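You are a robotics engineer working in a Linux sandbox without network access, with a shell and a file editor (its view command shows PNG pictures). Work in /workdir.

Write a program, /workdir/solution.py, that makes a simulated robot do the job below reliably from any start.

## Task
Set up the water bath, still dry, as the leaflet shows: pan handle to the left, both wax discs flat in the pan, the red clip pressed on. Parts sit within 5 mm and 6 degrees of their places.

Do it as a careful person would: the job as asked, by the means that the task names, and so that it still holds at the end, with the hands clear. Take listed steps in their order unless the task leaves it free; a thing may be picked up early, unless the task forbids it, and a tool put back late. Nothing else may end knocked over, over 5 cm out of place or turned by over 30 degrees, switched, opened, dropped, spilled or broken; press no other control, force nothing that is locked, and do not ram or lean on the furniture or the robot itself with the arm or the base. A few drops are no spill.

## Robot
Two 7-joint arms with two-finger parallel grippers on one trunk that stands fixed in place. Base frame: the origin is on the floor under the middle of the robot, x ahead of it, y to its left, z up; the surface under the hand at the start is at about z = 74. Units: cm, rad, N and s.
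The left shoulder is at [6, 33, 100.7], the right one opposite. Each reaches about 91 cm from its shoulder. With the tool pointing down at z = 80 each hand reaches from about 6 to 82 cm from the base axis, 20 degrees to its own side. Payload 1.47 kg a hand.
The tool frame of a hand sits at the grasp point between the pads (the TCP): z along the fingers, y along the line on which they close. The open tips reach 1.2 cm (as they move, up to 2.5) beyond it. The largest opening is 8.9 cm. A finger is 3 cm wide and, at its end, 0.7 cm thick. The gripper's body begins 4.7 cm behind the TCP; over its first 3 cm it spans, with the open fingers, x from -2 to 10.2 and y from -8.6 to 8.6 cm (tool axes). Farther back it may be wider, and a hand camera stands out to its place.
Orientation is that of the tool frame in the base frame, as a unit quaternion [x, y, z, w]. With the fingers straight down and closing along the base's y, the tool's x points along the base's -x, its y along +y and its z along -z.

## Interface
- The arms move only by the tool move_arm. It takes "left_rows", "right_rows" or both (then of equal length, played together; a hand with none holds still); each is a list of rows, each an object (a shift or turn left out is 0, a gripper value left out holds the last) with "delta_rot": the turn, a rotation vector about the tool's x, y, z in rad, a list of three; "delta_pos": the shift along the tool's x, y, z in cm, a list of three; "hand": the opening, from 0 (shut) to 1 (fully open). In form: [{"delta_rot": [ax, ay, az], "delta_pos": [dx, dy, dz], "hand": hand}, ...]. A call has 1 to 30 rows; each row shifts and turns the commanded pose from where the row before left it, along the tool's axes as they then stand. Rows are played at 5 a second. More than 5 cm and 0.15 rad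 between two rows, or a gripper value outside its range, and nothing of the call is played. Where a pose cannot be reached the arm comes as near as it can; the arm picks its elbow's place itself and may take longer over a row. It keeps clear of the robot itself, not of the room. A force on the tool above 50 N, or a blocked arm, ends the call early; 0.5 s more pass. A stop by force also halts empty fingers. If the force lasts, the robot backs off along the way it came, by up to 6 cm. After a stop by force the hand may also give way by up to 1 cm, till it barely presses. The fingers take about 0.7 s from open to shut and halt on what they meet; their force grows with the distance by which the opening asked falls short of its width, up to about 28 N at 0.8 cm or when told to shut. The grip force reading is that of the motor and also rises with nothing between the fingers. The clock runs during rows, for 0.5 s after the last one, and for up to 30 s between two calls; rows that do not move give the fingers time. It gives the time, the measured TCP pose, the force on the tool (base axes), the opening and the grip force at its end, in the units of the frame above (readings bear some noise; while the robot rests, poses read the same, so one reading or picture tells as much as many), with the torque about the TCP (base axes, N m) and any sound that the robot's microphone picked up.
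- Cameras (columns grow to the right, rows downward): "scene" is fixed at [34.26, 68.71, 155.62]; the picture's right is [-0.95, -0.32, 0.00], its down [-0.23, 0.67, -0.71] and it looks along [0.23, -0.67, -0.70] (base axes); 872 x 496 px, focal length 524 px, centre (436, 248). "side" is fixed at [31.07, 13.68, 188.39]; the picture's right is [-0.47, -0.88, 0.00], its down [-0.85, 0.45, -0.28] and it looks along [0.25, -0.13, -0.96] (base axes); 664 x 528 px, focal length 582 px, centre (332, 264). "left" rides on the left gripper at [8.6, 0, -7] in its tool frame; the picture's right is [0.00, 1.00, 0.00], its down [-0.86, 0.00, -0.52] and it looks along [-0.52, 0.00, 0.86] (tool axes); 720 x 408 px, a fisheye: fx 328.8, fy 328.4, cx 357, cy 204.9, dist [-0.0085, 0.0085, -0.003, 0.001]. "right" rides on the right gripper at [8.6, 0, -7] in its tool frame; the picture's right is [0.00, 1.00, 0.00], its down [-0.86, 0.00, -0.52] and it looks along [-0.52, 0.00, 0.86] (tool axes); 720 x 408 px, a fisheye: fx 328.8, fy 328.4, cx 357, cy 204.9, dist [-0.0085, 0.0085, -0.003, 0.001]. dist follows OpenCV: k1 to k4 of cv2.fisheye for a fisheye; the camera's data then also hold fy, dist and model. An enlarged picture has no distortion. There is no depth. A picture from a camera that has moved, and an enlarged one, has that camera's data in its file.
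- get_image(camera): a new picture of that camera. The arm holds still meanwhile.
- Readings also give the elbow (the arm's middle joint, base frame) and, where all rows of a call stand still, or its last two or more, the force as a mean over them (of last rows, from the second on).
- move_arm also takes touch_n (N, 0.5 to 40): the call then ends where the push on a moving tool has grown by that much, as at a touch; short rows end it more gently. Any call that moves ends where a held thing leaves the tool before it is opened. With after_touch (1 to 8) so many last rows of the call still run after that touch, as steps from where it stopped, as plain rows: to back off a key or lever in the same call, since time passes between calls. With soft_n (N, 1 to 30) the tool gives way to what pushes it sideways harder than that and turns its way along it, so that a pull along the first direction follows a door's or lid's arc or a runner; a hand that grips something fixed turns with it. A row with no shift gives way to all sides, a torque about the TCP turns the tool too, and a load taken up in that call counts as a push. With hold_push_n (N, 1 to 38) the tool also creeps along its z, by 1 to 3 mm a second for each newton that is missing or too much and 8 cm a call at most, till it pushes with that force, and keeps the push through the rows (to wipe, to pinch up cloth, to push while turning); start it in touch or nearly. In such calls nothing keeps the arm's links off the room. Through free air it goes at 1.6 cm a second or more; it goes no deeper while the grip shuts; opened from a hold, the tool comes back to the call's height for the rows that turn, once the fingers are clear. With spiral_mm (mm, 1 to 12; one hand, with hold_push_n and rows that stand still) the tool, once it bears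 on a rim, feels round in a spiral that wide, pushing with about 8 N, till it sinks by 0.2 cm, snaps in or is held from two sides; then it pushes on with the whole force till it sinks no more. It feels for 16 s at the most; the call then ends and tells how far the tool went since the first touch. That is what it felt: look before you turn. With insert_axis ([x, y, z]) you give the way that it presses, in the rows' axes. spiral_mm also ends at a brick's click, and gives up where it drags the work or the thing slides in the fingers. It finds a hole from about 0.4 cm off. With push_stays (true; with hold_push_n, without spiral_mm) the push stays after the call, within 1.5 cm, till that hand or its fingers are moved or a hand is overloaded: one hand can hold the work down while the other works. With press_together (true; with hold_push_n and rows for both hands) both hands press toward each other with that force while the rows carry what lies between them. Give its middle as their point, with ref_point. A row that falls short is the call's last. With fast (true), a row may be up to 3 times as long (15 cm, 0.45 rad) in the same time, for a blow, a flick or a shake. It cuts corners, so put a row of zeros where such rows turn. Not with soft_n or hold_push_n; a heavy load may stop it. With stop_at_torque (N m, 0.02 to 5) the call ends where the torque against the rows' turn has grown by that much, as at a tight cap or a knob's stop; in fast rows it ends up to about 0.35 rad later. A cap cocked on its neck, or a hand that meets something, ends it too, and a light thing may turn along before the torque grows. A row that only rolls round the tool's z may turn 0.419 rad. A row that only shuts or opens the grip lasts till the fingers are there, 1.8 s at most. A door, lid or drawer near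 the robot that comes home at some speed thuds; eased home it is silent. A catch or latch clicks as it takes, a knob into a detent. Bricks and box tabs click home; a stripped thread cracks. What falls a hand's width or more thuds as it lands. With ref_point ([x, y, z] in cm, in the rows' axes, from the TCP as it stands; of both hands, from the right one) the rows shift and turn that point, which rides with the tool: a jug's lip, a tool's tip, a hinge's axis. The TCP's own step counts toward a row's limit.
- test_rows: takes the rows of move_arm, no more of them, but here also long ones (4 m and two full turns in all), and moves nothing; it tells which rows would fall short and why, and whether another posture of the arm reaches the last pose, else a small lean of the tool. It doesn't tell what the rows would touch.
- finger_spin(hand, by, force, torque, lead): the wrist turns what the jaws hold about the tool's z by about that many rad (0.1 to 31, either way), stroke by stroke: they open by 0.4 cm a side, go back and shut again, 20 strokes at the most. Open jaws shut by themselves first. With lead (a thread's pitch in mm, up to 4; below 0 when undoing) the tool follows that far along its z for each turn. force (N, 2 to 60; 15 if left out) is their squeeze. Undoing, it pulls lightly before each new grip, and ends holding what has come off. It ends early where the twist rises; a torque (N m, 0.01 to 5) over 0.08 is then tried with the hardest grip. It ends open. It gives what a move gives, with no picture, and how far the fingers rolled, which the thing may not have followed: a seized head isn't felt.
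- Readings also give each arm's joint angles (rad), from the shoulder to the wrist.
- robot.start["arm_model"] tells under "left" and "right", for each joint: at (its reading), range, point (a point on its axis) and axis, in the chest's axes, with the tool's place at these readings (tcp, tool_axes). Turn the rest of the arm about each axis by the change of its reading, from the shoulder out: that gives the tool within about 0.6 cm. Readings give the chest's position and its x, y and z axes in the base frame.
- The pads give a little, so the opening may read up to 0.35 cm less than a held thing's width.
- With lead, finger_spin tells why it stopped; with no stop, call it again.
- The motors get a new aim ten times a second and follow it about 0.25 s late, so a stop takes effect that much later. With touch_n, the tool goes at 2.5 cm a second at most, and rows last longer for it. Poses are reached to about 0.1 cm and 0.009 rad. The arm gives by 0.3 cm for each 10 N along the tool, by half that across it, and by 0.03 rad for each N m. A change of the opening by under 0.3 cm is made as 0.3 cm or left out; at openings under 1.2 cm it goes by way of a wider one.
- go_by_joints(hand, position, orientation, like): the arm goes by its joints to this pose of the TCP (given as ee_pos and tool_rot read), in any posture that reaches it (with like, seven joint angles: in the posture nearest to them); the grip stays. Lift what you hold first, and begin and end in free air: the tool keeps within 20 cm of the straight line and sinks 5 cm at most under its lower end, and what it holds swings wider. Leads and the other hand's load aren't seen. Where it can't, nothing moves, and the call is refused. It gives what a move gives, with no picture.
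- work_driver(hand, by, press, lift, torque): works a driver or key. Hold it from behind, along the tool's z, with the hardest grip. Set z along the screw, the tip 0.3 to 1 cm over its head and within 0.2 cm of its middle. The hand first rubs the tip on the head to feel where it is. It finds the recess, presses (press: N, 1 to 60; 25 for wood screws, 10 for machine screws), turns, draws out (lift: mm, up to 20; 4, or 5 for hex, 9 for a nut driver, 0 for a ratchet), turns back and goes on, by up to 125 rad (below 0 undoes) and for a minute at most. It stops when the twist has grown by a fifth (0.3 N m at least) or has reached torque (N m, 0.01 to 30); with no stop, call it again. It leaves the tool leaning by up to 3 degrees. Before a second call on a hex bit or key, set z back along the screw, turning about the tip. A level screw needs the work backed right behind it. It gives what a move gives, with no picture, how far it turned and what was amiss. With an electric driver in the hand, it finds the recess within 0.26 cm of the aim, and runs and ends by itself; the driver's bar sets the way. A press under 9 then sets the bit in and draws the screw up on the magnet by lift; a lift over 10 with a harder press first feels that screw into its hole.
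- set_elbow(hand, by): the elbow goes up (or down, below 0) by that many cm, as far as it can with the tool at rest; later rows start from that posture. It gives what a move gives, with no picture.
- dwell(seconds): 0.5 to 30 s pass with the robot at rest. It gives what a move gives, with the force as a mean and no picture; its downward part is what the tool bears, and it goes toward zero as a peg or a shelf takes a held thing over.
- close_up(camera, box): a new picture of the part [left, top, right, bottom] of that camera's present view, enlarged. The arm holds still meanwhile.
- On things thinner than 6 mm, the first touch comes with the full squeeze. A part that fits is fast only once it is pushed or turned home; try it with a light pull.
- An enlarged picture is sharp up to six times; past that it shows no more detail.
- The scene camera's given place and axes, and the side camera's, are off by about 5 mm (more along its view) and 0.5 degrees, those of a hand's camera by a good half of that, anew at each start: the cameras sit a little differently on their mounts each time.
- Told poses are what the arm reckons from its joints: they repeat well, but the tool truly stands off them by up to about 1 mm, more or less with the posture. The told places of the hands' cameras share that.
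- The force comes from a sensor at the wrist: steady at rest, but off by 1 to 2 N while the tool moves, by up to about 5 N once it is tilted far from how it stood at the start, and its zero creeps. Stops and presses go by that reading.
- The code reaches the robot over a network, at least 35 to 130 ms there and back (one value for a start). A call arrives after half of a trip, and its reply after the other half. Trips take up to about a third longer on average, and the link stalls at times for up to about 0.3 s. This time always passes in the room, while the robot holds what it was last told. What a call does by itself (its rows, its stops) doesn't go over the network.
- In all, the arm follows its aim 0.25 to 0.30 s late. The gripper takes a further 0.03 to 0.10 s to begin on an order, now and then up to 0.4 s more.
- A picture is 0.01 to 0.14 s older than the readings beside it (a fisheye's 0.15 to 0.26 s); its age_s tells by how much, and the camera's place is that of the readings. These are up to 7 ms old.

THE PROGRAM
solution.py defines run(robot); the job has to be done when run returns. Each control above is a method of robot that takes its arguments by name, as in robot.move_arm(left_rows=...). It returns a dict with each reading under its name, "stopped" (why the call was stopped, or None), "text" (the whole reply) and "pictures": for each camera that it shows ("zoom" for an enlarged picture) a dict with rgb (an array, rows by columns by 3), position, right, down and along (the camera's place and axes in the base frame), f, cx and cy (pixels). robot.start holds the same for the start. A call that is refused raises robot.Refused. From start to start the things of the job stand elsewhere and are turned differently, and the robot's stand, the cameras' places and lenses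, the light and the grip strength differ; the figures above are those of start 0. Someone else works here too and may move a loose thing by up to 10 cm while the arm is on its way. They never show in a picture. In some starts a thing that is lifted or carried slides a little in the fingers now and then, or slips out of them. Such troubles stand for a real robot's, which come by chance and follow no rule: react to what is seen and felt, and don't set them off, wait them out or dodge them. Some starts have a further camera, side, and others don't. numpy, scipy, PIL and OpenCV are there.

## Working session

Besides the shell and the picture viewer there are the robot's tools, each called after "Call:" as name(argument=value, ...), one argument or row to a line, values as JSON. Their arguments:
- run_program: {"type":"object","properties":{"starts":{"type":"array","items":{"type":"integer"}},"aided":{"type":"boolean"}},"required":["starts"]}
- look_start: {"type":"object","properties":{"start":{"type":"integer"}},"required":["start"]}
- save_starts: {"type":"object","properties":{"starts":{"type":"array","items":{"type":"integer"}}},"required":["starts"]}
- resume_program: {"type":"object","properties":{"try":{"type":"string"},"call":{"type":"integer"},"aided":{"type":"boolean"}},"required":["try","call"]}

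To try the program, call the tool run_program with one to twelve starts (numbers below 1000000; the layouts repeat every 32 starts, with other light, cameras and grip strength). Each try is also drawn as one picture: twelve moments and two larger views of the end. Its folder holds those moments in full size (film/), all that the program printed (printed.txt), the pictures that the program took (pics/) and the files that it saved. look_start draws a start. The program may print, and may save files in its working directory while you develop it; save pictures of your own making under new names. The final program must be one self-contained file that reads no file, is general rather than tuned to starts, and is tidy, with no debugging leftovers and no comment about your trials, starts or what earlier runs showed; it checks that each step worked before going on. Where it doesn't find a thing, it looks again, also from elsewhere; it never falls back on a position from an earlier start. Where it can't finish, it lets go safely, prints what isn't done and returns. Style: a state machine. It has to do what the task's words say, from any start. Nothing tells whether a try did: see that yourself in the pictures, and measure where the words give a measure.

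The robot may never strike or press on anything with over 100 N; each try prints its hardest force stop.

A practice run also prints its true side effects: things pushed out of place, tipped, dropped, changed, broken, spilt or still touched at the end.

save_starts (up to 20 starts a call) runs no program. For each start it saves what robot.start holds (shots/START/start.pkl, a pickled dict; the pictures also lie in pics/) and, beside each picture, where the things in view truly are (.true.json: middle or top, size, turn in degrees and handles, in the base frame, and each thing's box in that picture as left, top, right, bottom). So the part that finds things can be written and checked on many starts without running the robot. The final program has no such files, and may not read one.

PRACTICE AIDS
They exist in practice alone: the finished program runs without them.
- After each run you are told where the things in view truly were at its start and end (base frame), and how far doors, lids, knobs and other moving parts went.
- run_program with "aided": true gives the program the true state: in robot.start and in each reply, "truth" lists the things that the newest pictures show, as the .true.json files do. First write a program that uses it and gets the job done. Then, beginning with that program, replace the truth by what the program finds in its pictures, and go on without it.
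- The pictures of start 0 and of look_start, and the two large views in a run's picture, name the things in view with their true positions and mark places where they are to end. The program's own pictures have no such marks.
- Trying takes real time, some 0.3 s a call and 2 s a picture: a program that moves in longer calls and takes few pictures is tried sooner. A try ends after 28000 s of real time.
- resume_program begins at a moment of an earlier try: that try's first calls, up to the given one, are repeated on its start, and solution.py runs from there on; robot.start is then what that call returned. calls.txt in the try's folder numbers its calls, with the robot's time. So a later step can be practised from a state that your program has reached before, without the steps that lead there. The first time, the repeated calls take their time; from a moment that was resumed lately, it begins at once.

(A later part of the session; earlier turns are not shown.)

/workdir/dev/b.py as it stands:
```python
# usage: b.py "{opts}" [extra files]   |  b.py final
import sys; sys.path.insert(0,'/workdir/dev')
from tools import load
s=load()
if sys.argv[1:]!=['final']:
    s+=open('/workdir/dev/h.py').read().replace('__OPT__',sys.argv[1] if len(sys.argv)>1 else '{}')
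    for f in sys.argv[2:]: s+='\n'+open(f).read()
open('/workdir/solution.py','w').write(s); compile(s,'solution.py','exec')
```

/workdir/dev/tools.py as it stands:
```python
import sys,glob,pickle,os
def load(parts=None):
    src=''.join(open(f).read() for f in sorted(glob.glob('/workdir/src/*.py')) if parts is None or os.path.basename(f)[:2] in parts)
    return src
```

```bash
cd /workdir && ls runs/065_start53/pics | grep png | sort -n | tr '\n' ' ' | cut -c400-1100; echo; ls runs/065_start60/pics | grep png | sort -n | tr '\n' ' ' | cut -c400-1100; cat dev/h.py | head -120
```

```text
m.png 155_zoom.png 160_zoom.png 163_zoom.png 171_zoom.png 174_zoom.png 176_zoom.png 180_zoom.png 188_zoom.png 191_zoom.png 195_zoom.png 198_zoom.png 201_zoom.png 209_zoom.png 213_zoom.png 215_zoom.png 218_zoom.png 220_zoom.png 226_zoom.png 233_zoom.png 238_zoom.png 243_zoom.png 249_zoom.png 253_zoom.png 260_zoom.png 275_zoom.png 279_zoom.png 283_zoom.png 286_zoom.png 289_zoom.png 292_zoom.png 295_zoom.png 301_zoom.png 304_zoom.png 308_zoom.png 314_zoom.png 317_zoom.png 320_zoom.png 327_zoom.png 337_zoom.png 340_zoom.png 344_zoom.png 347_zoom.png 350_zoom.png 353_zoom.png 357_zoom.png 362_zoom.png 365_zoom.png 369_zoom.png 375_zoom.png 379_zoom.png 382_zoom.png 389_zoom.png 392_zoom.png 394_zo

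m.png 154_zoom.png 159_zoom.png 162_zoom.png 165_zoom.png 168_zoom.png 173_zoom.png 177_zoom.png 181_zoom.png 188_zoom.png 195_zoom.png 199_zoom.png 203_zoom.png 210_zoom.png 224_zoom.png 227_zoom.png 232_zoom.png 235_zoom.png 238_zoom.png 241_zoom.png 247_zoom.png 251_zoom.png 254_zoom.png 262_zoom.png 270_zoom.png 275_zoom.png 278_zoom.png 285_zoom.png 295_zoom.png 298_zoom.png 302_zoom.png 305_zoom.png 308_zoom.png 311_zoom.png 316_zoom.png 320_zoom.png 327_zoom.png 334_zoom.png 337_zoom.png 339_zoom.png 343_zoom.png 351_zoom.png 355_zoom.png 358_zoom.png 361_zoom.png 364_zoom.png 372_zoom.png 385_zoom.png 388_zoom.png 393_zoom.png 396_zoom.png 399_zoom.png 402_zoom.png 405_zoom.png 410_zo

# ---- development harness
import pickle,time as _t,os,traceback
np.set_printoptions(precision=2,suppress=True,linewidth=170)
OPT=__OPT__
_log=open('dev.txt','w'); _jl=open('joints.txt','w')
def D(*a): print(*a,file=_log,flush=True)
def heading(T): return np.arctan2(T[1,0],T[0,0])
def vec(T): return np.r_[T[:3,3],rotvec(T[:3,:3])/DEG]
class Rec:
    def __init__(s,r): s._r=r; s.start=r.start; s.Refused=r.Refused; s.n=0; s.clock=0; s.truth=None; s.views=[]
    def __getattr__(s,n):
        f=getattr(s._r,n)
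        def g(**k):
            r=f(**k); s.n+=1; s.clock=r.get('clock',s.clock)
            if r.get('truth'): s.truth=r['truth']
            if n in('move_arm','go_by_joints'):
                side='left' if 'left_rows' in k or k.get('hand')=='left' else 'right'; print(s.n,side,*r[side+'_ee_pos'],*r[side+'_tool_rot'],*r[side+'_joint angles'],*r[side+'_elbow'],r[side+'_finger_gap'],*r[side+'_contact_force'],file=_jl,flush=True)
            snd=[l for l in r['text'].split('\n') if l.startswith('heard')]
            if r.get('stopped') or snd:
                side='left' if 'left_rows' in k else 'right'
                D(f'   #{s.n} {n} stop:',(r.get('stopped') or '').replace('the force on the tool changed by as much as was asked; the commanded pose now lies on the row\'s line, as far along as the tool got','touch'),snd,np.array(r.get(side+'_contact_force',[])))
            return r
        return g
_fit=fit_shape; FITS=[]
def fit_shape(shape,start,views,others=(),*a,**k):
    f=_fit(shape,start,views,others,*a,**k); FITS.append((shape,start,views,others,f)); del FITS[:-40]; return f
def overlay(v,shape,T,others,out=420):
    px=project_edges(shape.edges[visible_edges(shape,T,v,others)],T,v)[1]; k=out/max(v.size)
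    im=np.clip(cv2.resize(v.rgb,None,fx=k,fy=k,interpolation=cv2.INTER_AREA)*1.3,0,255).astype(np.uint8)
    for u in (px+.5)*k-.5: cv2.circle(im,(int(u[0]*16),int(u[1]*16)),12,(0,255,0),-1,cv2.LINE_AA,4)
    c=np.zeros((out,out,3),np.uint8); c[:im.shape[0],:im.shape[1]]=im[:out,:out]; return c[:,:,::-1]
def traced(cls,name):
    f=getattr(cls,name)
    def g(self,*a,**k):
        global DEPTH
        if not DEPTH: FITS.clear()
        DEPTH+=1; part=a[0] if a and name!='measure_grip' else self.held; before=part.pose; grip=self.grip
        try: return f(self,*a,**k)
        finally:
            DEPTH-=1; mine=[x for x in FITS if x[0] is part.shape]; n=ROBOT.n
            if mine:
                sh,st,vs,oth,ft=min(mine,key=lambda x:separation(x[4].pose,part.pose)[0]) if part.pose is not before else max(mine,key=lambda x:x[4].score)
                ch=vec(inverse(grip.tool)@self.grip.tool) if name=='measure_grip' else np.r_[part.pose[:3,3]-before[:3,3],rotvec(part.pose[:3,:3]@before[:3,:3].T)/DEG]
                D(f'  #{n} {name} {part.name}',round(float(ft.score),2),np.array(ft.scores),ft.count,'d',ch,'at',part.pose[:3,3],f'tilt {tilt(ft.pose)/DEG:.1f} hd {heading(part.pose)/DEG:.1f}')
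                cv2.imwrite(f'v{n:03d}_{name[:4]}_{part.name[:5].strip()}.jpg',np.hstack([overlay(v,sh,ft.pose,oth) for v in vs]))
                if OPT.get('views'): pickle.dump(dict(part=part.name,start=st,pose=ft.pose,views=[dict(rgb=v.rgb,f=v.f,cx=v.centre[0]+.5,cy=v.centre[1]+.5,camera=v.camera,tool=v.covers[0][1]) for v in vs],gap=self.arm.gap,scene=snap(JOB)),open(f'v{n:03d}_{name[:4]}_{part.name[:5].strip()}.pkl','wb'))
    setattr(cls,name,g)
DEPTH=0
_mv=Arm.move
def move(a,targets,*x,**k):
    r=_mv(a,targets,*x,**k)
    if not r: print('   miss',a.tool[:3,3]-a.aim[:3,3],rotvec(a.tool[:3,:3]@a.aim[:3,:3].T)/DEG,file=_jl,flush=True)
    return r
Arm.move=move
for _n in('inspect','glance','measure_grip'): traced(Worker,_n)
_w=Worker.watch
def watch(self):
    FITS.clear(); part=self.held; b0=part.base.pose; p0=self.arm.tool@inverse(self.grip.tool)
    try: return _w(self)
    finally:
        ims=[]
        for p,T0_ in((part,p0),(part.base,b0)):
            mine=[x for x in FITS if x[0] is p.shape]
            if mine and mine[0][2]:
                sh,st,vs,oth,ft=min(mine,key=lambda x:separation(x[4].pose,p.pose)[0])
                D(f'  #{ROBOT.n} watch {p.name}',round(float(ft.score),2),np.array(ft.scores),ft.count,'d',np.r_[ft.pose[:3,3]-T0_[:3,3],rotvec(ft.pose[:3,:3]@T0_[:3,:3].T)/DEG],[v.eye.round(0) for v in vs] if p is part else '')
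                ims.append(np.hstack([overlay(v,sh,ft.pose,oth) for v in vs]))
        if ims:
            cv2.imwrite(f'v{ROBOT.n:03d}_watch_{part.name[:5].strip()}.jpg',np.vstack(ims))
            if OPT.get('views'): pickle.dump(dict(part=part.name,start=p0,base=b0,hand=self.arm.tool,hgap=self.arm.gap,views=[dict(rgb=v.rgb,f=v.f,cx=v.centre[0]+.5,cy=v.centre[1]+.5,camera=v.camera,tool=v.covers[0][1]) for v in vs],gap=FULL_GAP,scene=snap(JOB)),open(f'v{ROBOT.n:03d}_watch.pkl','wb'))
Worker.watch=watch
_fp=Worker.find_parts
def find_parts(self,views,least):
    before=snap(JOB); r=_fp(self,views,least)
    if not r: pickle.dump(dict(views=[dict(rgb=v.rgb,f=v.f,cx=v.centre[0]+.5,cy=v.centre[1]+.5,camera=v.camera,tool=v.covers[0][1]) for v in views],gap=FULL_GAP,scene=before,start=START),open(f'survey{ROBOT.n:03d}.pkl','wb'))
    return r
Worker.find_parts=find_parts
def snap(job):
    w,sc=job.worker,job.scene; allp=[sc.warmer]+sc.parts
    ix=lambda p:None if p is None else allp.index(p)
    H=lambda h:h and (h.arm.side,h.grasp.tool,h.grasp.width,h.place,h.gap,h.standoff,h.cost)
    return dict(parts=[(p.pose,p.placed) for p in allp],leaf=sc.leaflet and (sc.leaflet[0] is LEAFLET,sc.leaflet[1]),part=ix(job.part),held=ix(w.held),grip=w.grip and (w.grip.tool,w.grip.width),
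      arm=w.arm and w.arm.side,arms=[(a.aim,a.camera_error,a.calibrated) for a in w.arms],move=job.move and (H(job.move.pick),H(job.move.put)),put=H(job.put),to_seat=job.to_seat,snapped=job.snapped,foreseen=[ix(p) for p in job.foreseen])
def restore(job,d):
    w,sc=job.worker,job.scene; allp=[sc.warmer]+sc.parts; A={a.side:a for a in w.arms}
    P=lambda i:None if i is None else allp[i]
    H=lambda h:h and Hold(A[h[0]],Grasp(h[1],h[2]),*h[3:])
    for p,(T,pl) in zip(allp,d['parts']): p.pose,p.placed=T,pl
    sc.leaflet=d['leaf'] and (LEAFLET if d['leaf'][0] else LEAFLET_ROOM,d['leaf'][1]); job.part=P(d['part']); w.held=P(d['held']); w.grip=d['grip'] and Grasp(*d['grip'])
    w.arm=A.get(d['arm']); job.move=d['move'] and Move(*map(H,d['move'])); job.put=H(d['put']); job.to_seat=d['to_seat']; job.snapped=d.get('snapped',False); job.measured=d['parts'][0][0] is not None; job.foreseen={P(i) for i in d['foreseen']}
    for a,x in zip(w.arms,d['arms']): a.aim,a.camera_error,a.calibrated=x
def hdesc(h): return f"{h.arm.side[0]} w{h.grasp.width} g{h.gap:.1f} c{h.cost:.1f} sl{angle_between(h.tool[:3,2],-EZ)/DEG:.0f} at{h.tool[:3,3]} cam{np.arctan2(h.tool[1,0],h.tool[0,0])/DEG:.0f}"
def staged(state):
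    f=getattr(Job,state.name.lower())
    def g(self):
        pickle.dump(dict(snap(self),state=state.name,start=START),open(f's{ROBOT.n:03d}_{state.name}.pkl','wb'))
        D(f'#{ROBOT.n} t{ROBOT.clock:.0f} w{_t.time()-T0:.0f} cpu{_t.process_time():.0f} {state.name} {self.part.name if self.part else ""}')
        if OPT.get('until')==(state.name,self.part and self.part.name): return State.FINISH
        try: r=f(self)
        except Exception as e: isinstance(e,(Trouble,ROBOT.Refused)) or D(traceback.format_exc()); D('  !!',repr(e),[(a.joints,a.aim[:3,3]) for a in self.worker.arms if a is self.worker.arm]); raise
        if state is State.PLAN and self.move: D('  plan',self.to_seat,round(self.move.cost,1),hdesc(self.move.pick),'->',hdesc(self.move.put))
        if state is State.SURVEY: D('  leaf',self.scene.leaflet[0] is LEAFLET,'cal',[(a.calibrated,vec(a.camera_error)) for a in self.worker.arms],[p.name for p in self.scene.parts if p.pose is None])
        if state is State.CHECK and r is not State.PLAN: D('  err',(inverse(self.scene.seat(self.part))@self.part.pose)[:3,3],np.array(self.part.errors(self.scene.seat(self.part)))/[1,DEG])
        if state is State.FINISH: D('  * FINAL',*[f"{p.name[:3]}:{p.errors(self.scene.seat(p))[0]:.2f}/{p.errors(self.scene.seat(p))[1]/DEG:.1f}" if p.placed else p.name[:3]+':NO' for p in self.scene.parts])
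        return r
    setattr(Job,state.name.lower(),g)
def run(robot):
    global ROBOT,JOB,START,T0
    T0=_t.time(); ROBOT=Rec(robot); state=State.START
    d=OPT.get('resume') and pickle.load(open(OPT['resume'],'rb'))
    START=d['start'] if d else dict({k:v for k,v in robot.start.items() if k not in('pictures','truth')},pictures={s:dict(robot.start['pictures'][s],rgb=np.zeros(robot.start['pictures'][s]['rgb'].shape[:2]+(0,))) for s in('left','right')})
    ROBOT.start=START; JOB=Job(ROBOT)
    if d:
        ROBOT.n=int(os.path.basename(OPT['resume'])[1:].split('_')[0]); restore(JOB,d); state=State[OPT.get('state',d['state'])]
        r=robot.start if 'left_ee_pos' in robot.start else ROBOT.dwell(seconds=.5)
        for a in JOB.worker.arms: a.reading=r
    globals().update(OPT.get('set',{}))
    for s in State:
        staged(s)
```

```bash
cd /workdir && ls runs/065_start53/v29* runs/065_start60/v25* runs/065_start60/v28*; python3 - <<'E'
import cv2,numpy as np,glob
fs=glob.glob('runs/065_start53/v290*jpg')+glob.glob('runs/065_start60/v250*jpg')+glob.glob('runs/065_start60/v283*jpg')
cv2.imwrite('tmp/m.png',np.hstack([cv2.imread(f) for f in fs]))
E
```

```text
runs/065_start53/v290_meas_colla.jpg
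runs/065_start60/v250_meas_pot.jpg
runs/065_start60/v283_insp_pot.jpg
runs/065_start60/v289_glan_pot.jpg
```

View /workdir/tmp/m.png

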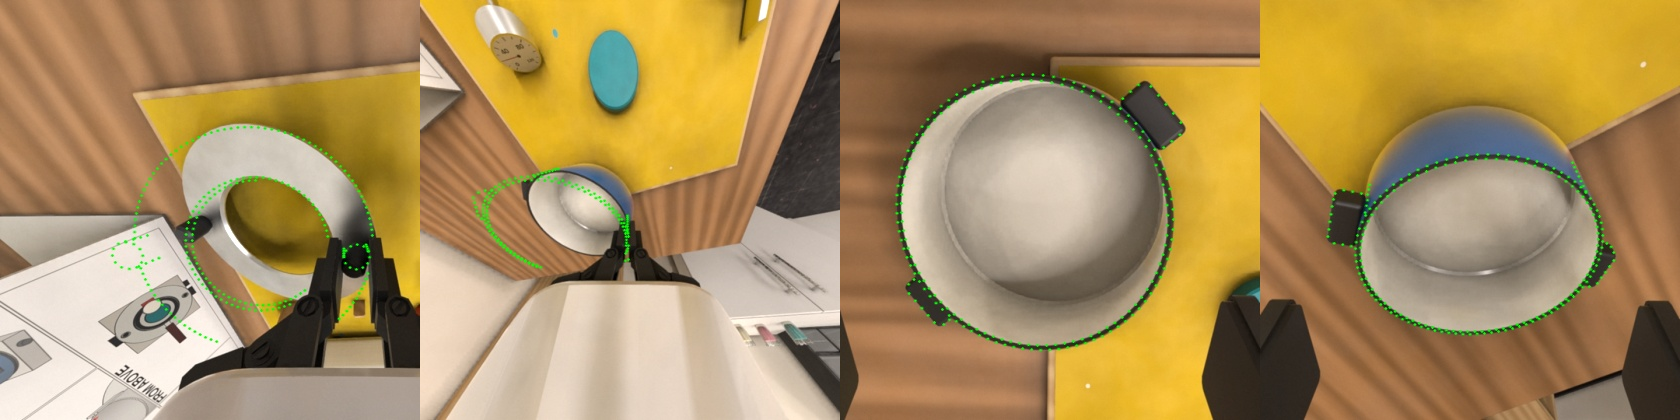

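```bash
cd /workdir && for d in runs/06[2-5]_start*; do echo $d; grep -E "measure_grip collar|plan .* w1.56" $d/dev.txt | cut -c1-170; done; grep -n "COLLAR\|collar" src/60_parts.py
```

```text
runs/062_start148
  plan True 1.1 r w1.56 g3.2 c0.9 sl8 at[ 62.67 -15.74  79.35] cam90 -> r w1.56 g2.3 c0.1 sl8 at[56.71 12.75 90.28] cam90
  #156 measure_grip collar 0.79 [0.79] 220 d [-0.08 -0.01 -0.09  0.08 -0.32 -0.01] at [ 69.05 -16.21  79.79] tilt 0.3 hd 89.8
  #159 measure_grip collar 0.74 [0.74] 219 d [-0.    0.02 -0.03  0.08 -0.07 -0.05] at [63.   12.91 88.94] tilt 0.2 hd 90.3
  #165 measure_grip collar 0.74 [0.74] 220 d [ 0.   -0.01  0.01 -0.09  0.05  0.05] at [63.14 13.03 87.25] tilt 0.1 hd 90.4
runs/062_start180
  plan True 1.1 r w1.56 g3.2 c0.9 sl8 at[ 62.66 -15.66  79.26] cam-90 -> r w1.56 g2.3 c0.1 sl8 at[56.76 12.8  90.36] cam-90
  #153 measure_grip collar 0.82 [0.82] 224 d [-0.01  0.   -0.02 -0.07 -0.28 -0.08] at [ 69.08 -16.03  79.74] tilt 0.2 hd 90.1
  #156 measure_grip collar 0.74 [0.74] 224 d [-0.01 -0.01 -0.    0.06 -0.09  0.11] at [63.24 12.99 88.84] tilt 0.2 hd 89.9
  #162 measure_grip collar 0.77 [0.77] 224 d [ 0.02  0.   -0.02 -0.03 -0.01 -0.19] at [63.12 13.01 87.33] tilt 0.2 hd 89.7
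runs/062_start197
  plan True 1.1 r w1.56 g2.4 c1.0 sl8 at[ 63.13 -28.41  79.21] cam-111 -> r w1.56 g2.3 c0.0 sl8 at[56.69  3.18 90.27] cam-90
  #133 measure_grip collar 0.79 [0.79] 221 d [-0.06 -0.    0.12 -0.25  0.06  0.24] at [ 69.3  -30.29  79.77] tilt 0.2 hd 69.1
  #136 measure_grip collar 0.76 [0.76] 219 d [ 0.01 -0.02 -0.03 -0.12 -0.05 -0.04] at [62.98  3.05 88.9 ] tilt 0.5 hd 90.0
  #142 measure_grip collar 0.78 [0.78] 220 d [-0.01 -0.    0.    0.11  0.04  0.05] at [63.16  3.13 87.19] tilt 0.1 hd 90.5
runs/062_start24
  plan True 0.9 r w1.56 g3.2 c0.9 sl0 at[ 64.38 -28.6   79.06] cam-98 -> r w1.56 g2.3 c0.0 sl0 at[56.62  8.02 90.14] cam-90
  #184 measure_grip collar 0.76 [0.76] 219 d [-0.01 -0.    0.1  -0.07 -0.32 -0.29] at [ 70.65 -29.46  79.82] tilt 0.2 hd 82.0
  #188 measure_grip collar 0.72 [0.72] 219 d [-0.01  0.01  0.    0.07  0.09  0.08] at [63.12  8.15 88.7 ] tilt 0.4 hd 90.2
  #193 measure_grip collar 0.72 [0.72] 219 d [-0.01 -0.    0.01  0.05 -0.02  0.05] at [63.01  8.12 89.  ] tilt 0.1 hd 90.2
  #199 measure_grip collar 0.75 [0.75] 219 d [ 0.    0.01 -0.01  0.03  0.   -0.  ] at [63.02  8.12 87.39] tilt 0.1 hd 90.2
runs/063_start24
runs/064_start24
  plan True 1.0 r w1.56 g3.2 c0.9 sl8 at[ 66.65 -20.6   79.31] cam42 -> r w1.56 g2.3 c0.0 sl8 at[56.64  7.83 90.32] cam-90
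  #265 measure_grip collar 0.85 [0.85] 221 d [ 0.05 -0.02 -0.03 -0.13 -0.39 -0.3 ] at [ 63.22 -14.99  85.73] tilt 0.3 hd 42.1
  #268 measure_grip collar 0.75 [0.75] 227 d [-0.05  0.05  0.02  0.33  0.1   0.46] at [62.86  8.11 88.94] tilt 0.5 hd -88.7
  #274 measure_grip collar 0.75 [0.75] 221 d [ 0.02 -0.03 -0.01 -0.11 -0.1  -0.13] at [63.08  8.09 87.42] tilt 0.2 hd -89.8
runs/065_start53
  plan True 0.9 r w1.56 g3.2 c0.9 sl0 at[ 69.69 -21.52  78.98] cam12 -> r w1.56 g2.3 c0.0 sl0 at[56.68  7.94 90.14] cam90
  #227 measure_grip collar 0.76 [0.76] 224 d [ 0.07 -0.01  0.1   0.15 -0.06 -0.39] at [ 70.9  -27.75  79.74] tilt 0.3 hd 11.8
  plan True 0.9 r w1.56 g3.2 c0.9 sl0 at[ 63.61 -19.73  78.99] cam-96 -> r w1.56 g2.3 c0.0 sl0 at[56.69  7.92 90.15] cam-90
  #290 measure_grip collar 0.24 [0.24] 228 d [0. 0. 0. 0. 0. 0.] at [ 69.99 -20.23  79.67] tilt 23.1 hd 84.8
  plan True 1.0 r w1.56 g3.2 c0.9 sl8 at[ 63.64 -19.91  79.17] cam-96 -> r w1.56 g2.3 c0.0 sl8 at[56.69  7.73 90.33] cam-90
  #349 measure_grip collar 0.79 [0.79] 222 d [-0.09 -0.01  0.15 -0.24 -0.15  0.04] at [ 70.02 -20.98  79.74] tilt 0.3 hd 84.2
  #352 measure_grip collar 0.75 [0.75] 222 d [-0.    0.01  0.    0.13  0.07 -0.01] at [63.19  7.89 88.92] tilt 0.2 hd 89.3
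  #358 measure_grip collar 0.78 [0.78] 223 d [ 0.01 -0.01 -0.02 -0.04 -0.07 -0.1 ] at [62.96  8.01 87.28] tilt 0.2 hd 89.7
runs/065_start54
  plan True 0.9 r w1.56 g3.2 c0.9 sl0 at[ 67.71 -37.09  79.05] cam-83 -> r w1.56 g2.3 c0.0 sl0 at[61.6  -1.76 90.16] cam-90
  #229 measure_grip collar 0.79 [0.79] 220 d [-0.01 -0.    0.01 -0.19 -0.08  0.53] at [ 74.13 -36.25  79.81] tilt 0.1 hd 97.3
  #232 measure_grip collar 0.78 [0.78] 224 d [-0.02 -0.03 -0.01 -0.09  0.13  0.04] at [67.98 -1.76 88.8 ] tilt 0.4 hd 89.7
  #238 measure_grip collar 0.77 [0.77] 219 d [ 0.03  0.03  0.04  0.29 -0.14 -0.08] at [67.99 -1.84 87.3 ] tilt 0.4 hd 89.6
runs/065_start55
  plan True 1.1 r w1.56 g2.4 c1.1 sl0 at[ 65.51 -35.48  79.05] cam-88 -> r w1.56 g2.3 c0.0 sl0 at[56.66 -2.14 90.11] cam-90
  plan True 1.1 r w1.56 g2.4 c1.1 sl0 at[ 65.5  -35.51  79.05] cam91 -> r w1.56 g2.3 c0.0 sl0 at[56.68 -2.17 90.13] cam90
  #339 measure_grip collar 0.79 [0.79] 218 d [-0.08 -0.01 -0.   -0.12  0.18  0.08] at [ 71.86 -35.43  81.35] tilt 0.3 hd 91.0
  #342 measure_grip collar 0.74 [0.74] 218 d [-0.01  0.01 -0.   -0.   -0.1  -0.12] at [63.1  -2.19 88.73] tilt 0.4 hd 89.5
  #348 measure_grip collar 0.72 [0.72] 218 d [ 0.02 -0.01  0.   -0.08  0.04  0.14] at [62.96 -2.21 87.24] tilt 0.0 hd 90.1
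runs/065_start56
  plan True 0.9 r w1.56 g3.2 c0.9 sl0 at[ 64.29 -28.6   78.99] cam-98 -> r w1.56 g2.3 c0.0 sl0 at[56.49  7.92 90.13] cam-90
  #315 measure_grip collar 0.79 [0.79] 217 d [ 0.1   0.01  0.11  0.1  -0.12  0.32] at [ 70.65 -29.4   79.67] tilt 0.4 hd 82.0
  plan True 0.9 r w1.56 g3.2 c0.9 sl0 at[ 64.25 -28.73  79.  ] cam82 -> r w1.56 g2.3 c0.0 sl0 at[56.5   7.93 90.13] cam90
  #379 measure_grip collar 0.79 [0.79] 218 d [-0.05 -0.01  0.06  0.03  0.18 -0.22] at [ 70.53 -29.69  79.82] tilt 0.2 hd 81.8
  #383 measure_grip collar 0.73 [0.73] 217 d [-0.    0.    0.   -0.08 -0.11 -0.02] at [62.97  7.86 89.01] tilt 0.3 hd 89.9
  #389 measure_grip collar 0.74 [0.74] 222 d [-0.   -0.01 -0.01 -0.03  0.09 -0.01] at [62.8   7.98 87.2 ] tilt 0.3 hd 89.8
runs/065_start57
  plan True 0.9 r w1.56 g3.2 c0.9 sl0 at[ 70.74 -39.66  79.1 ] cam-88 -> r w1.56 g2.3 c0.0 sl0 at[61.59 -7.19 90.13] cam-90
  plan True 0.9 r w1.56 g3.2 c0.9 sl0 at[ 70.69 -39.69  79.11] cam92 -> r w1.56 g2.3 c0.0 sl0 at[61.6  -7.19 90.19] cam90
  #448 measure_grip collar 0.77 [0.77] 219 d [-0.05 -0.01 -0.05 -0.23  0.22 -0.17] at [ 76.95 -39.43  79.79] tilt 0.2 hd 92.3
  #452 measure_grip collar 0.76 [0.76] 221 d [ 0.05 -0.05 -0.49 -1.5  -1.05 -4.08] at [67.98 -7.62 88.11] tilt 1.5 hd 85.6
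  #457 measure_grip collar 0.75 [0.75] 222 d [-0.01 -0.01  0.   -0.03  0.02 -0.08] at [67.91 -7.25 88.93] tilt 0.3 hd 89.9
  #463 measure_grip collar 0.74 [0.74] 222 d [-0.    0.    0.   -0.01  0.04 -0.02] at [67.85 -7.27 87.35] tilt 0.3 hd 89.9
runs/065_start58
  plan True 0.9 r w1.56 g3.2 c0.9 sl0 at[ 71.99 -33.45  79.15] cam-103 -> r w1.56 g2.3 c0.0 sl0 at[61.74 -2.07 90.21] cam-90
  #322 measure_grip collar 0.75 [0.75] 217 d [ 0.08 -0.   -0.11 -0.25 -0.17  0.08] at [ 78.29 -34.96  79.76] tilt 0.3 hd 76.7
  plan True 0.9 r w1.56 g3.2 c0.9 sl0 at[ 68.74 -30.13  79.08] cam90 -> r w1.56 g2.3 c0.0 sl0 at[61.76 -2.09 90.16] cam90
  #387 measure_grip collar 0.77 [0.77] 219 d [-0.   -0.02  0.02 -0.27 -0.14  0.24] at [ 75.19 -30.23  79.75] tilt 0.2 hd 89.3
  #391 measure_grip collar 0.72 [0.72] 220 d [ 0.    0.04 -0.03  0.18 -0.14  0.05] at [68.05 -2.05 88.8 ] tilt 0.3 hd 90.1
  #397 measure_grip collar 0.75 [0.75] 219 d [-0.   -0.03  0.02 -0.2   0.02 -0.1 ] at [68.1  -2.17 87.37] tilt 0.1 hd 89.5
runs/065_start59
  #204 measure_grip collar 0.8 [0.8] 209 d [ 0.1   0.03  0.06 -0.11  0.23 -0.34] at [ 71.62 -24.98  79.82] tilt 0.1 hd 92.1
  plan True 1.1 r w1.56 g3.2 c0.9 sl0 at[ 68.69 -25.14  79.04] cam-90 -> r w1.56 g2.3 c0.1 sl0 at[61.68  2.92 90.16] cam-90
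  #263 measure_grip collar 0.75 [0.75] 220 d [-0.04  0.01 -0.05  0.24 -0.36  0.12] at [ 75.1  -25.13  79.78] tilt 0.2 hd 89.9
  #266 measure_grip collar 0.74 [0.74] 221 d [ 0.01 -0.01 -0.01 -0.01 -0.07 -0.06] at [68.01  2.83 88.84] tilt 0.2 hd 89.8
  #272 measure_grip collar 0.75 [0.75] 221 d [0.   0.01 0.01 0.09 0.   0.01] at [68.02  2.83 87.3 ] tilt 0.2 hd 89.8
runs/065_start60
  plan True 0.9 r w1.56 g3.2 c0.9 sl0 at[ 65.52 -29.95  79.07] cam-105 -> r w1.56 g2.3 c0.0 sl0 at[56.54  3.   90.09] cam-90
  plan True 0.9 r w1.56 g3.2 c0.9 sl0 at[ 61.34 -21.01  79.07] cam72 -> r w1.56 g2.3 c0.0 sl0 at[56.51  3.   90.08] cam90
  #476 measure_grip collar 0.81 [0.81] 218 d [-0.04 -0.01  0.   -0.07 -0.23 -0.19] at [ 67.31 -22.93  79.79] tilt 0.4 hd 72.1
  #479 measure_grip collar 0.71 [0.71] 217 d [ 0.01  0.01 -0.01  0.05 -0.05  0.1 ] at [62.9   2.94 88.79] tilt 0.2 hd 89.9
  #485 measure_grip collar 0.72 [0.72] 222 d [ 0.   -0.02 -0.   -0.11  0.07 -0.04] at [62.96  2.96 87.25] tilt 0.1 hd 89.9
59:COLLAR_GRASPS = (pinches((0, 6.4, 2.72), EY, -EZ, 1.56, 1.4, either_way(8, 16), yaws(2), slide=0)
202:        self.collar = Part("collar", COLLAR_LOOKS, COLLAR_GRASPS, yaws(2), self.pot, (0, 0, 5.33),
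204:        self.pan = Part("pan", PAN_LOOKS, PAN_GRASPS, (0,), self.collar, (0, 0, -3.3), hover=6.2,
215:        self.parts = [self.pot, self.trivet, self.collar, self.pan, *self.discs, self.clip, self.thermometer]
216:        self.covers = {self.pot: self.collar, self.trivet: self.collar, self.discs[0]: self.discs[1],
247:    def follow_collar(self):
248:        """The collar's skirt sits in the pot, so the bath has gone wherever the collar has."""
249:        slack = (self.collar.pose - self.pot.pose)[:3, 3] - self.collar.offset
250:        if abs(slack[2]) < 0.6 and tilt(self.collar.pose) < 2 * DEG:
251:            shift = unit(slack * [1, 1, 0]) * max(np.linalg.norm(slack[:2]) - COLLAR_PLAY, 0)
253:                if part.placed and part is not self.collar:
```

```bash
cd /workdir && python3 dev/b.py final && awk 'length>120' solution.py | wc -l && python3 -c "import solution; print('ok')" && wc -l solution.py && grep -n -i -E "debug|trial|start [0-9]|truth|open\(|pickle|imwrite|TODO" solution.py; python3 -m pyflakes solution.py 2>/dev/null; cp solution.py tmp/final_066.py
```

```text
0
ok
2612 solution.py
```

Call:
run_program(
  starts=[213,214,215,216,217,218,219,220,221,222,223,224],
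)

```text
start 213: the program ran to its end; ended at 1050 s after 573 calls; force stops 0; side effects: none; picture: runs/066_start213/film.png
truly, at the start (base frame, cm): enamel pot middle [69.5, 36.5, 78.3], turned 0.0 degrees; trivet middle [47.0, 29.6, 76.1], turned -93.0 degrees; steam collar middle [71.0, -27.7, 76.7], turned 12.0 degrees; melting pan middle [51.6, -18.3, 80.4], turned -116.0 degrees; wax disc middle [48.7, 16.9, 76.1], turned 95.0 degrees; wax disc middle [63.0, 22.5, 76.1], turned -90.0 degrees; dial thermometer middle [75.3, 16.8, 77.2], turned -98.0 degrees; thermometer clip middle [56.7, -3.5, 76.4], turned -122.0 degrees; wax warmer middle [62.4, 8.0, 78.2], turned -90.0 degrees; yellow work board middle [62.0, 8.0, 76.9], turned -90.0 degrees
truly, at the end (base frame, cm): enamel pot middle [63.2, 7.9, 84.1], turned -90.0 degrees; trivet middle [63.2, 6.5, 82.3], turned -90.0 degrees; steam collar middle [63.1, 7.9, 87.8], turned -90.0 degrees; melting pan middle [63.0, 12.7, 88.2], turned -90.0 degrees; wax disc middle [63.2, 7.8, 84.3], turned 52.0 degrees; wax disc middle [63.0, 7.9, 85.9], turned 60.0 degrees; dial thermometer middle [63.0, 5.0, 91.7], turned -68.0 degrees; thermometer clip middle [63.0, 4.2, 92.8], turned -90.0 degrees
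pick: the collar is not seen in the fingers
The water bath is set up.

start 214: the program ran to its end; ended at 1075 s after 626 calls; force stops 0; side effects: none; picture: runs/066_start214/film.png
truly, at the start (base frame, cm): enamel pot middle [71.8, 33.8, 78.3], turned -79.0 degrees; trivet middle [51.4, 28.2, 76.2], turned 9.0 degrees; steam collar middle [74.1, -36.4, 76.7], turned 97.0 degrees; melting pan middle [56.7, -36.8, 80.4], turned 99.0 degrees; wax disc middle [54.1, 4.3, 76.1], turned 139.0 degrees; wax disc middle [68.0, 12.5, 76.1], turned -90.0 degrees; dial thermometer middle [79.4, -7.5, 77.2], turned 146.0 degrees; thermometer clip middle [70.1, -14.2, 76.4], turned 0.0 degrees; wax warmer middle [67.4, -2.0, 78.2], turned -90.0 degrees; yellow work board middle [67.0, -2.0, 76.9], turned -90.0 degrees
truly, at the end (base frame, cm): enamel pot middle [68.1, -1.9, 84.1], turned -90.0 degrees; trivet middle [68.1, -3.3, 82.3], turned -90.0 degrees; steam collar middle [68.1, -1.9, 87.8], turned 90.0 degrees; melting pan middle [68.4, 2.8, 88.2], turned -93.0 degrees; wax disc middle [68.1, -2.0, 84.3], turned 140.0 degrees; wax disc middle [68.1, -1.9, 85.9], turned -31.0 degrees; dial thermometer middle [67.9, -4.8, 91.7], turned 157.0 degrees; thermometer clip middle [67.9, -5.7, 92.8], turned -93.0 degrees
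place: the clip catches on its way down
The water bath is set up.

start 215: the program ran to its end; ended at 970 s after 518 calls; force stops 0; side effects: none; picture: runs/066_start215/film.png
truly, at the start (base frame, cm): enamel pot middle [69.5, 26.5, 78.3], turned 0.0 degrees; trivet middle [52.8, 36.0, 76.1], turned 162.0 degrees; steam collar middle [71.9, -35.1, 76.7], turned 92.0 degrees; melting pan middle [50.0, -39.0, 80.4], turned 28.0 degrees; wax disc middle [51.5, 10.7, 76.1], turned -81.0 degrees; wax disc middle [62.0, 11.8, 76.1], turned -96.0 degrees; dial thermometer middle [75.4, -2.8, 77.2], turned -150.0 degrees; thermometer clip middle [58.3, -14.8, 76.4], turned 38.0 degrees; wax warmer middle [62.4, -2.0, 78.2], turned -90.0 degrees; yellow work board middle [62.0, -2.0, 76.9], turned -90.0 degrees
truly, at the end (base frame, cm): enamel pot middle [63.1, -1.9, 84.1], turned 90.0 degrees; trivet middle [64.3, -1.3, 82.3], turned 30.0 degrees; steam collar middle [63.1, -2.0, 87.8], turned 90.0 degrees; melting pan middle [63.0, 2.9, 88.2], turned -90.0 degrees; wax disc middle [63.0, -2.0, 85.9], turned -151.0 degrees; wax disc middle [63.1, -1.9, 84.3], turned -148.0 degrees; dial thermometer middle [63.1, -4.8, 91.7], turned -131.0 degrees; thermometer clip middle [63.1, -5.7, 92.8], turned -90.0 degrees
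The water bath is set up.

start 216: the program ran to its end; ended at 987 s after 540 calls; force stops 0; side effects: none; picture: runs/066_start216/film.png
truly, at the start (base frame, cm): enamel pot middle [72.6, 45.0, 78.3], turned -139.0 degrees; trivet middle [47.2, 35.0, 76.1], turned 54.0 degrees; steam collar middle [70.7, -29.5, 76.7], turned 82.0 degrees; melting pan middle [52.2, -18.8, 80.4], turned -118.0 degrees; wax disc middle [51.9, 22.4, 76.1], turned 73.0 degrees; wax disc middle [68.6, 21.9, 76.1], turned -78.0 degrees; dial thermometer middle [49.3, -4.5, 77.2], turned -14.0 degrees; thermometer clip middle [67.4, -6.5, 76.4], turned 96.0 degrees; wax warmer middle [62.4, 8.0, 78.2], turned -90.0 degrees; yellow work board middle [62.0, 8.0, 76.9], turned -90.0 degrees
truly, at the end (base frame, cm): enamel pot middle [63.1, 8.1, 84.1], turned -89.0 degrees; trivet middle [63.1, 6.8, 82.3], turned -89.0 degrees; steam collar middle [63.1, 8.0, 87.8], turned 90.0 degrees; melting pan middle [63.0, 13.0, 88.2], turned -90.0 degrees; wax disc middle [63.2, 8.2, 84.3], turned 77.0 degrees; wax disc middle [63.0, 8.2, 85.9], turned -21.0 degrees; dial thermometer middle [63.1, 5.3, 91.7], turned -1.0 degrees; thermometer clip middle [63.0, 4.5, 92.8], turned -91.0 degrees
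check: the clip is not where it was
The water bath is set up.

start 217: the program ran to its end; ended at 1187 s after 629 calls; force stops 0; side effects: none; picture: runs/066_start217/film.png
truly, at the start (base frame, cm): enamel pot middle [74.5, 21.5, 78.3], turned 0.0 degrees; trivet middle [57.4, 29.8, 76.1], turned 27.0 degrees; steam collar middle [77.2, -39.3, 76.7], turned 92.0 degrees; melting pan middle [57.5, -32.1, 80.4], turned -90.0 degrees; wax disc middle [51.8, 4.0, 76.1], turned 119.0 degrees; wax disc middle [62.5, 16.1, 76.1], turned -77.0 degrees; dial thermometer middle [75.6, 4.6, 77.2], turned -65.0 degrees; thermometer clip middle [61.1, -19.2, 76.4], turned 59.0 degrees
truly, at the end (base frame, cm): enamel pot middle [68.2, -7.0, 84.1], turned -89.0 degrees; trivet middle [68.2, -8.4, 82.3], turned -89.0 degrees; steam collar middle [68.2, -6.9, 87.8], turned 91.0 degrees; melting pan middle [68.1, -2.2, 88.2], turned -90.0 degrees; wax disc middle [68.0, -7.0, 85.9], turned 3.0 degrees; wax disc middle [68.2, -7.0, 84.3], turned -111.0 degrees; dial thermometer middle [68.2, -9.9, 91.7], turned -6.0 degrees; thermometer clip middle [68.2, -10.8, 92.8], turned -91.0 degrees
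carry: the right arm stopped in row 3 (right hand): the held thing left the tool; the commanded pose is now the measured one
pick: the fingers met something on their way to the lower wax disc
The water bath is set up.

start 218: the program ran to its end; ended at 1015 s after 571 calls; force stops 0; side effects: none; picture: runs/066_start218/film.png
truly, at the start (base frame, cm): enamel pot middle [74.6, 30.0, 78.3], turned 17.0 degrees; trivet middle [55.3, 35.9, 76.1], turned -53.0 degrees; steam collar middle [78.1, -34.9, 76.7], turned 77.0 degrees; melting pan middle [53.6, -39.0, 80.4], turned 40.0 degrees; wax disc middle [49.8, 13.0, 75.7], turned -56.0 degrees; wax disc middle [64.8, 13.2, 76.1], turned -86.0 degrees; dial thermometer middle [55.2, -13.8, 77.2], turned 81.0 degrees; thermometer clip middle [70.8, -14.9, 76.4], turned 91.0 degrees; wax warmer middle [67.4, -2.0, 78.2], turned -90.0 degrees; yellow work board middle [67.0, -2.0, 76.9], turned -90.0 degrees
truly, at the end (base frame, cm): enamel pot middle [68.1, -2.0, 84.1], turned -90.0 degrees; trivet middle [66.9, -1.3, 82.3], turned 150.0 degrees; steam collar middle [68.1, -1.9, 87.8], turned 90.0 degrees; melting pan middle [68.1, 2.9, 88.2], turned -91.0 degrees; wax disc middle [68.0, -2.0, 85.9], turned 152.0 degrees; wax disc middle [68.1, -1.9, 84.3], turned -72.0 degrees; dial thermometer middle [68.1, -4.9, 91.7], turned 176.0 degrees; thermometer clip middle [68.0, -5.7, 92.8], turned -90.0 degrees
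pick: the lower wax disc is not where it was
The water bath is set up.

start 219: the program ran to its end; ended at 842 s after 478 calls; force stops 0; side effects: none; picture: runs/066_start219/film.png
truly, at the start (base frame, cm): enamel pot middle [74.3, 35.8, 78.3], turned 179.0 degrees; trivet middle [55.7, 35.6, 76.1], turned -141.0 degrees; steam collar middle [71.6, -25.0, 76.7], turned -88.0 degrees; melting pan middle [57.5, -22.2, 80.4], turned -90.0 degrees; wax disc middle [57.9, 21.1, 76.1], turned -48.0 degrees; wax disc middle [75.5, 16.1, 76.1], turned 76.0 degrees; dial thermometer middle [52.2, 5.5, 75.9], turned -68.0 degrees; thermometer clip middle [68.2, -14.2, 76.4], turned -11.0 degrees; wax warmer middle [67.4, 3.0, 78.2], turned -90.0 degrees; yellow work board middle [67.0, 3.0, 76.9], turned -90.0 degrees
truly, at the end (base frame, cm): enamel pot middle [68.0, 3.1, 84.1], turned 90.0 degrees; trivet middle [68.0, 1.8, 82.3], turned -90.0 degrees; steam collar middle [68.0, 3.0, 87.8], turned -90.0 degrees; melting pan middle [68.0, 7.7, 88.2], turned -91.0 degrees; wax disc middle [68.0, 2.8, 84.3], turned 39.0 degrees; wax disc middle [68.0, 2.9, 85.9], turned 35.0 degrees; dial thermometer middle [67.9, 0.1, 91.7], turned 167.0 degrees; thermometer clip middle [67.8, -0.8, 92.8], turned -91.0 degrees
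The water bath is set up.

start 220: the program ran to its end; ended at 1047 s after 578 calls; force stops 0; side effects: none; picture: runs/066_start220/film.png
truly, at the start (base frame, cm): enamel pot middle [72.1, 40.6, 78.3], turned -134.0 degrees; trivet middle [48.7, 22.8, 76.1], turned 92.0 degrees; steam collar middle [71.8, -31.6, 76.7], turned 75.0 degrees; melting pan middle [52.5, -22.2, 80.4], turned -90.0 degrees; wax disc middle [47.3, 9.0, 76.1], turned 61.0 degrees; wax disc middle [65.2, 16.6, 76.1], turned 56.0 degrees; dial thermometer middle [75.5, 10.1, 77.2], turned -125.0 degrees; thermometer clip middle [77.6, -12.3, 76.4], turned -85.0 degrees; wax warmer middle [62.4, 3.0, 78.2], turned -90.0 degrees
truly, at the end (base frame, cm): enamel pot middle [63.0, 3.1, 84.1], turned -90.0 degrees; trivet middle [61.8, 3.8, 82.3], turned 151.0 degrees; steam collar middle [63.0, 3.1, 87.8], turned -90.0 degrees; melting pan middle [63.1, 7.9, 88.2], turned -90.0 degrees; wax disc middle [63.0, 3.1, 84.3], turned -34.0 degrees; wax disc middle [62.9, 3.2, 85.9], turned 12.0 degrees; dial thermometer middle [63.1, 0.2, 91.7], turned -28.0 degrees; thermometer clip middle [63.0, -0.6, 92.8], turned -92.0 degrees
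pick: the pot is not seen in the fingers
pick: the collar is not where it was
The water bath is set up.

start 221: the program ran to its end; ended at 913 s after 519 calls; force stops 0; side effects: none; picture: runs/066_start221/film.png
truly, at the start (base frame, cm): enamel pot middle [71.9, 34.5, 78.3], turned 95.0 degrees; trivet middle [47.9, 30.9, 76.1], turned 66.0 degrees; steam collar middle [69.0, -25.5, 76.7], turned -90.0 degrees; melting pan middle [49.4, -32.2, 80.4], turned -10.0 degrees; wax disc middle [47.6, 17.9, 76.1], turned -47.0 degrees; wax disc middle [68.8, 16.3, 76.1], turned 7.0 degrees; dial thermometer middle [73.1, -14.3, 77.2], turned 96.0 degrees; thermometer clip middle [62.3, -14.2, 76.4], turned -14.0 degrees; wax warmer middle [62.4, 3.0, 78.2], turned -90.0 degrees; yellow work board middle [62.0, 3.0, 76.9], turned -90.0 degrees
truly, at the end (base frame, cm): enamel pot middle [63.1, 3.0, 84.1], turned 90.0 degrees; trivet middle [61.8, 3.7, 82.3], turned 150.0 degrees; steam collar middle [63.1, 2.9, 87.8], turned -90.0 degrees; melting pan middle [63.2, 7.8, 88.2], turned -92.0 degrees; wax disc middle [63.1, 3.0, 84.3], turned -4.0 degrees; wax disc middle [63.2, 2.9, 85.9], turned -123.0 degrees; dial thermometer middle [63.0, 0.0, 91.7], turned -95.0 degrees; thermometer clip middle [63.0, -0.8, 92.8], turned -92.0 degrees
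pick: the upper wax disc is not where it was
The water bath is set up.

start 222: the program ran to its end; ended at 914 s after 497 calls; force stops 0; side effects: none; picture: runs/066_start222/film.png
truly, at the start (base frame, cm): enamel pot middle [70.8, 36.8, 78.2], turned -85.0 degrees; trivet middle [46.3, 32.2, 76.2], turned -55.0 degrees; steam collar middle [69.3, -34.8, 76.7], turned 72.0 degrees; melting pan middle [52.2, -33.5, 80.4], turned 79.0 degrees; wax disc middle [60.0, 17.6, 76.1], turned -133.0 degrees; wax disc middle [74.1, 12.4, 76.1], turned 7.0 degrees; dial thermometer middle [46.8, -11.5, 77.2], turned -175.0 degrees; thermometer clip middle [76.0, -12.1, 76.4], turned 159.0 degrees; wax warmer middle [62.4, -2.0, 78.2], turned -90.0 degrees; yellow work board middle [62.0, -2.0, 76.9], turned -90.0 degrees
truly, at the end (base frame, cm): enamel pot middle [63.1, -1.9, 84.1], turned -90.0 degrees; trivet middle [64.3, -1.2, 82.3], turned 30.0 degrees; steam collar middle [63.0, -2.0, 87.8], turned 90.0 degrees; melting pan middle [63.1, 2.9, 88.2], turned -90.0 degrees; wax disc middle [63.0, -2.1, 84.3], turned -102.0 degrees; wax disc middle [62.9, -2.0, 85.9], turned -50.0 degrees; dial thermometer middle [63.1, -4.7, 91.7], turned -153.0 degrees; thermometer clip middle [63.1, -5.7, 92.8], turned -90.0 degrees
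pick: the fingers missed the clip
The water bath is set up.

start 223: the program ran to its end; ended at 923 s after 518 calls; force stops 0; side effects: none; picture: runs/066_start223/film.png
truly, at the start (base frame, cm): enamel pot middle [63.1, 35.1, 78.3], turned -92.0 degrees; trivet middle [45.0, 41.1, 75.9], turned 91.0 degrees; steam collar middle [69.7, -15.3, 76.7], turned 13.0 degrees; melting pan middle [50.4, -23.7, 80.4], turned 71.0 degrees; wax disc middle [46.7, 26.9, 76.1], turned 175.0 degrees; wax disc middle [56.3, 22.1, 76.1], turned -29.0 degrees; dial thermometer middle [76.7, 10.2, 77.2], turned -178.0 degrees; thermometer clip middle [62.0, -2.5, 76.4], turned -6.0 degrees; wax warmer middle [62.4, 8.0, 78.2], turned -90.0 degrees; yellow work board middle [62.0, 8.0, 76.9], turned -90.0 degrees
truly, at the end (base frame, cm): enamel pot middle [63.1, 8.1, 84.1], turned -90.0 degrees; trivet middle [61.9, 8.8, 82.3], turned 150.0 degrees; steam collar middle [63.0, 8.1, 87.8], turned 90.0 degrees; melting pan middle [63.2, 12.8, 88.2], turned -90.0 degrees; wax disc middle [63.3, 8.0, 84.3], turned -157.0 degrees; wax disc middle [63.2, 8.1, 85.9], turned -79.0 degrees; dial thermometer middle [63.2, 5.1, 91.7], turned -20.0 degrees; thermometer clip middle [63.1, 4.3, 92.8], turned -91.0 degrees
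pick: the pot is not where it was
The water bath is set up.

start 224: the program ran to its end; ended at 999 s after 535 calls; force stops 0; side effects: none; picture: runs/066_start224/film.png
truly, at the start (base frame, cm): enamel pot middle [67.9, 28.0, 78.3], turned 167.0 degrees; trivet middle [50.5, 28.6, 76.1], turned 93.0 degrees; steam collar middle [71.1, -41.2, 76.7], turned -77.0 degrees; melting pan middle [53.5, -40.2, 80.4], turned -83.0 degrees; wax disc middle [49.2, 10.5, 76.1], turned -114.0 degrees; wax disc middle [62.2, 10.4, 76.1], turned 8.0 degrees; dial thermometer middle [54.1, -20.8, 77.2], turned 48.0 degrees; thermometer clip middle [62.6, -22.7, 76.4], turned -18.0 degrees; wax warmer middle [62.4, -7.0, 78.2], turned -90.0 degrees; yellow work board middle [62.0, -7.0, 76.9], turned -90.0 degrees
truly, at the end (base frame, cm): enamel pot middle [63.0, -6.9, 84.1], turned 90.0 degrees; trivet middle [63.0, -8.3, 82.3], turned -90.0 degrees; steam collar middle [63.0, -7.0, 87.8], turned -90.0 degrees; melting pan middle [63.0, -2.1, 88.2], turned -91.0 degrees; wax disc middle [63.0, -6.9, 84.3], turned -160.0 degrees; wax disc middle [63.0, -7.0, 85.9], turned 87.0 degrees; dial thermometer middle [62.9, -9.7, 91.7], turned 22.0 degrees; thermometer clip middle [62.8, -10.6, 92.8], turned -91.0 degrees
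pick: the left arm stopped in row 6 (left hand): the held thing left the tool; the commanded pose is now the measured one
The water bath is set up.
```

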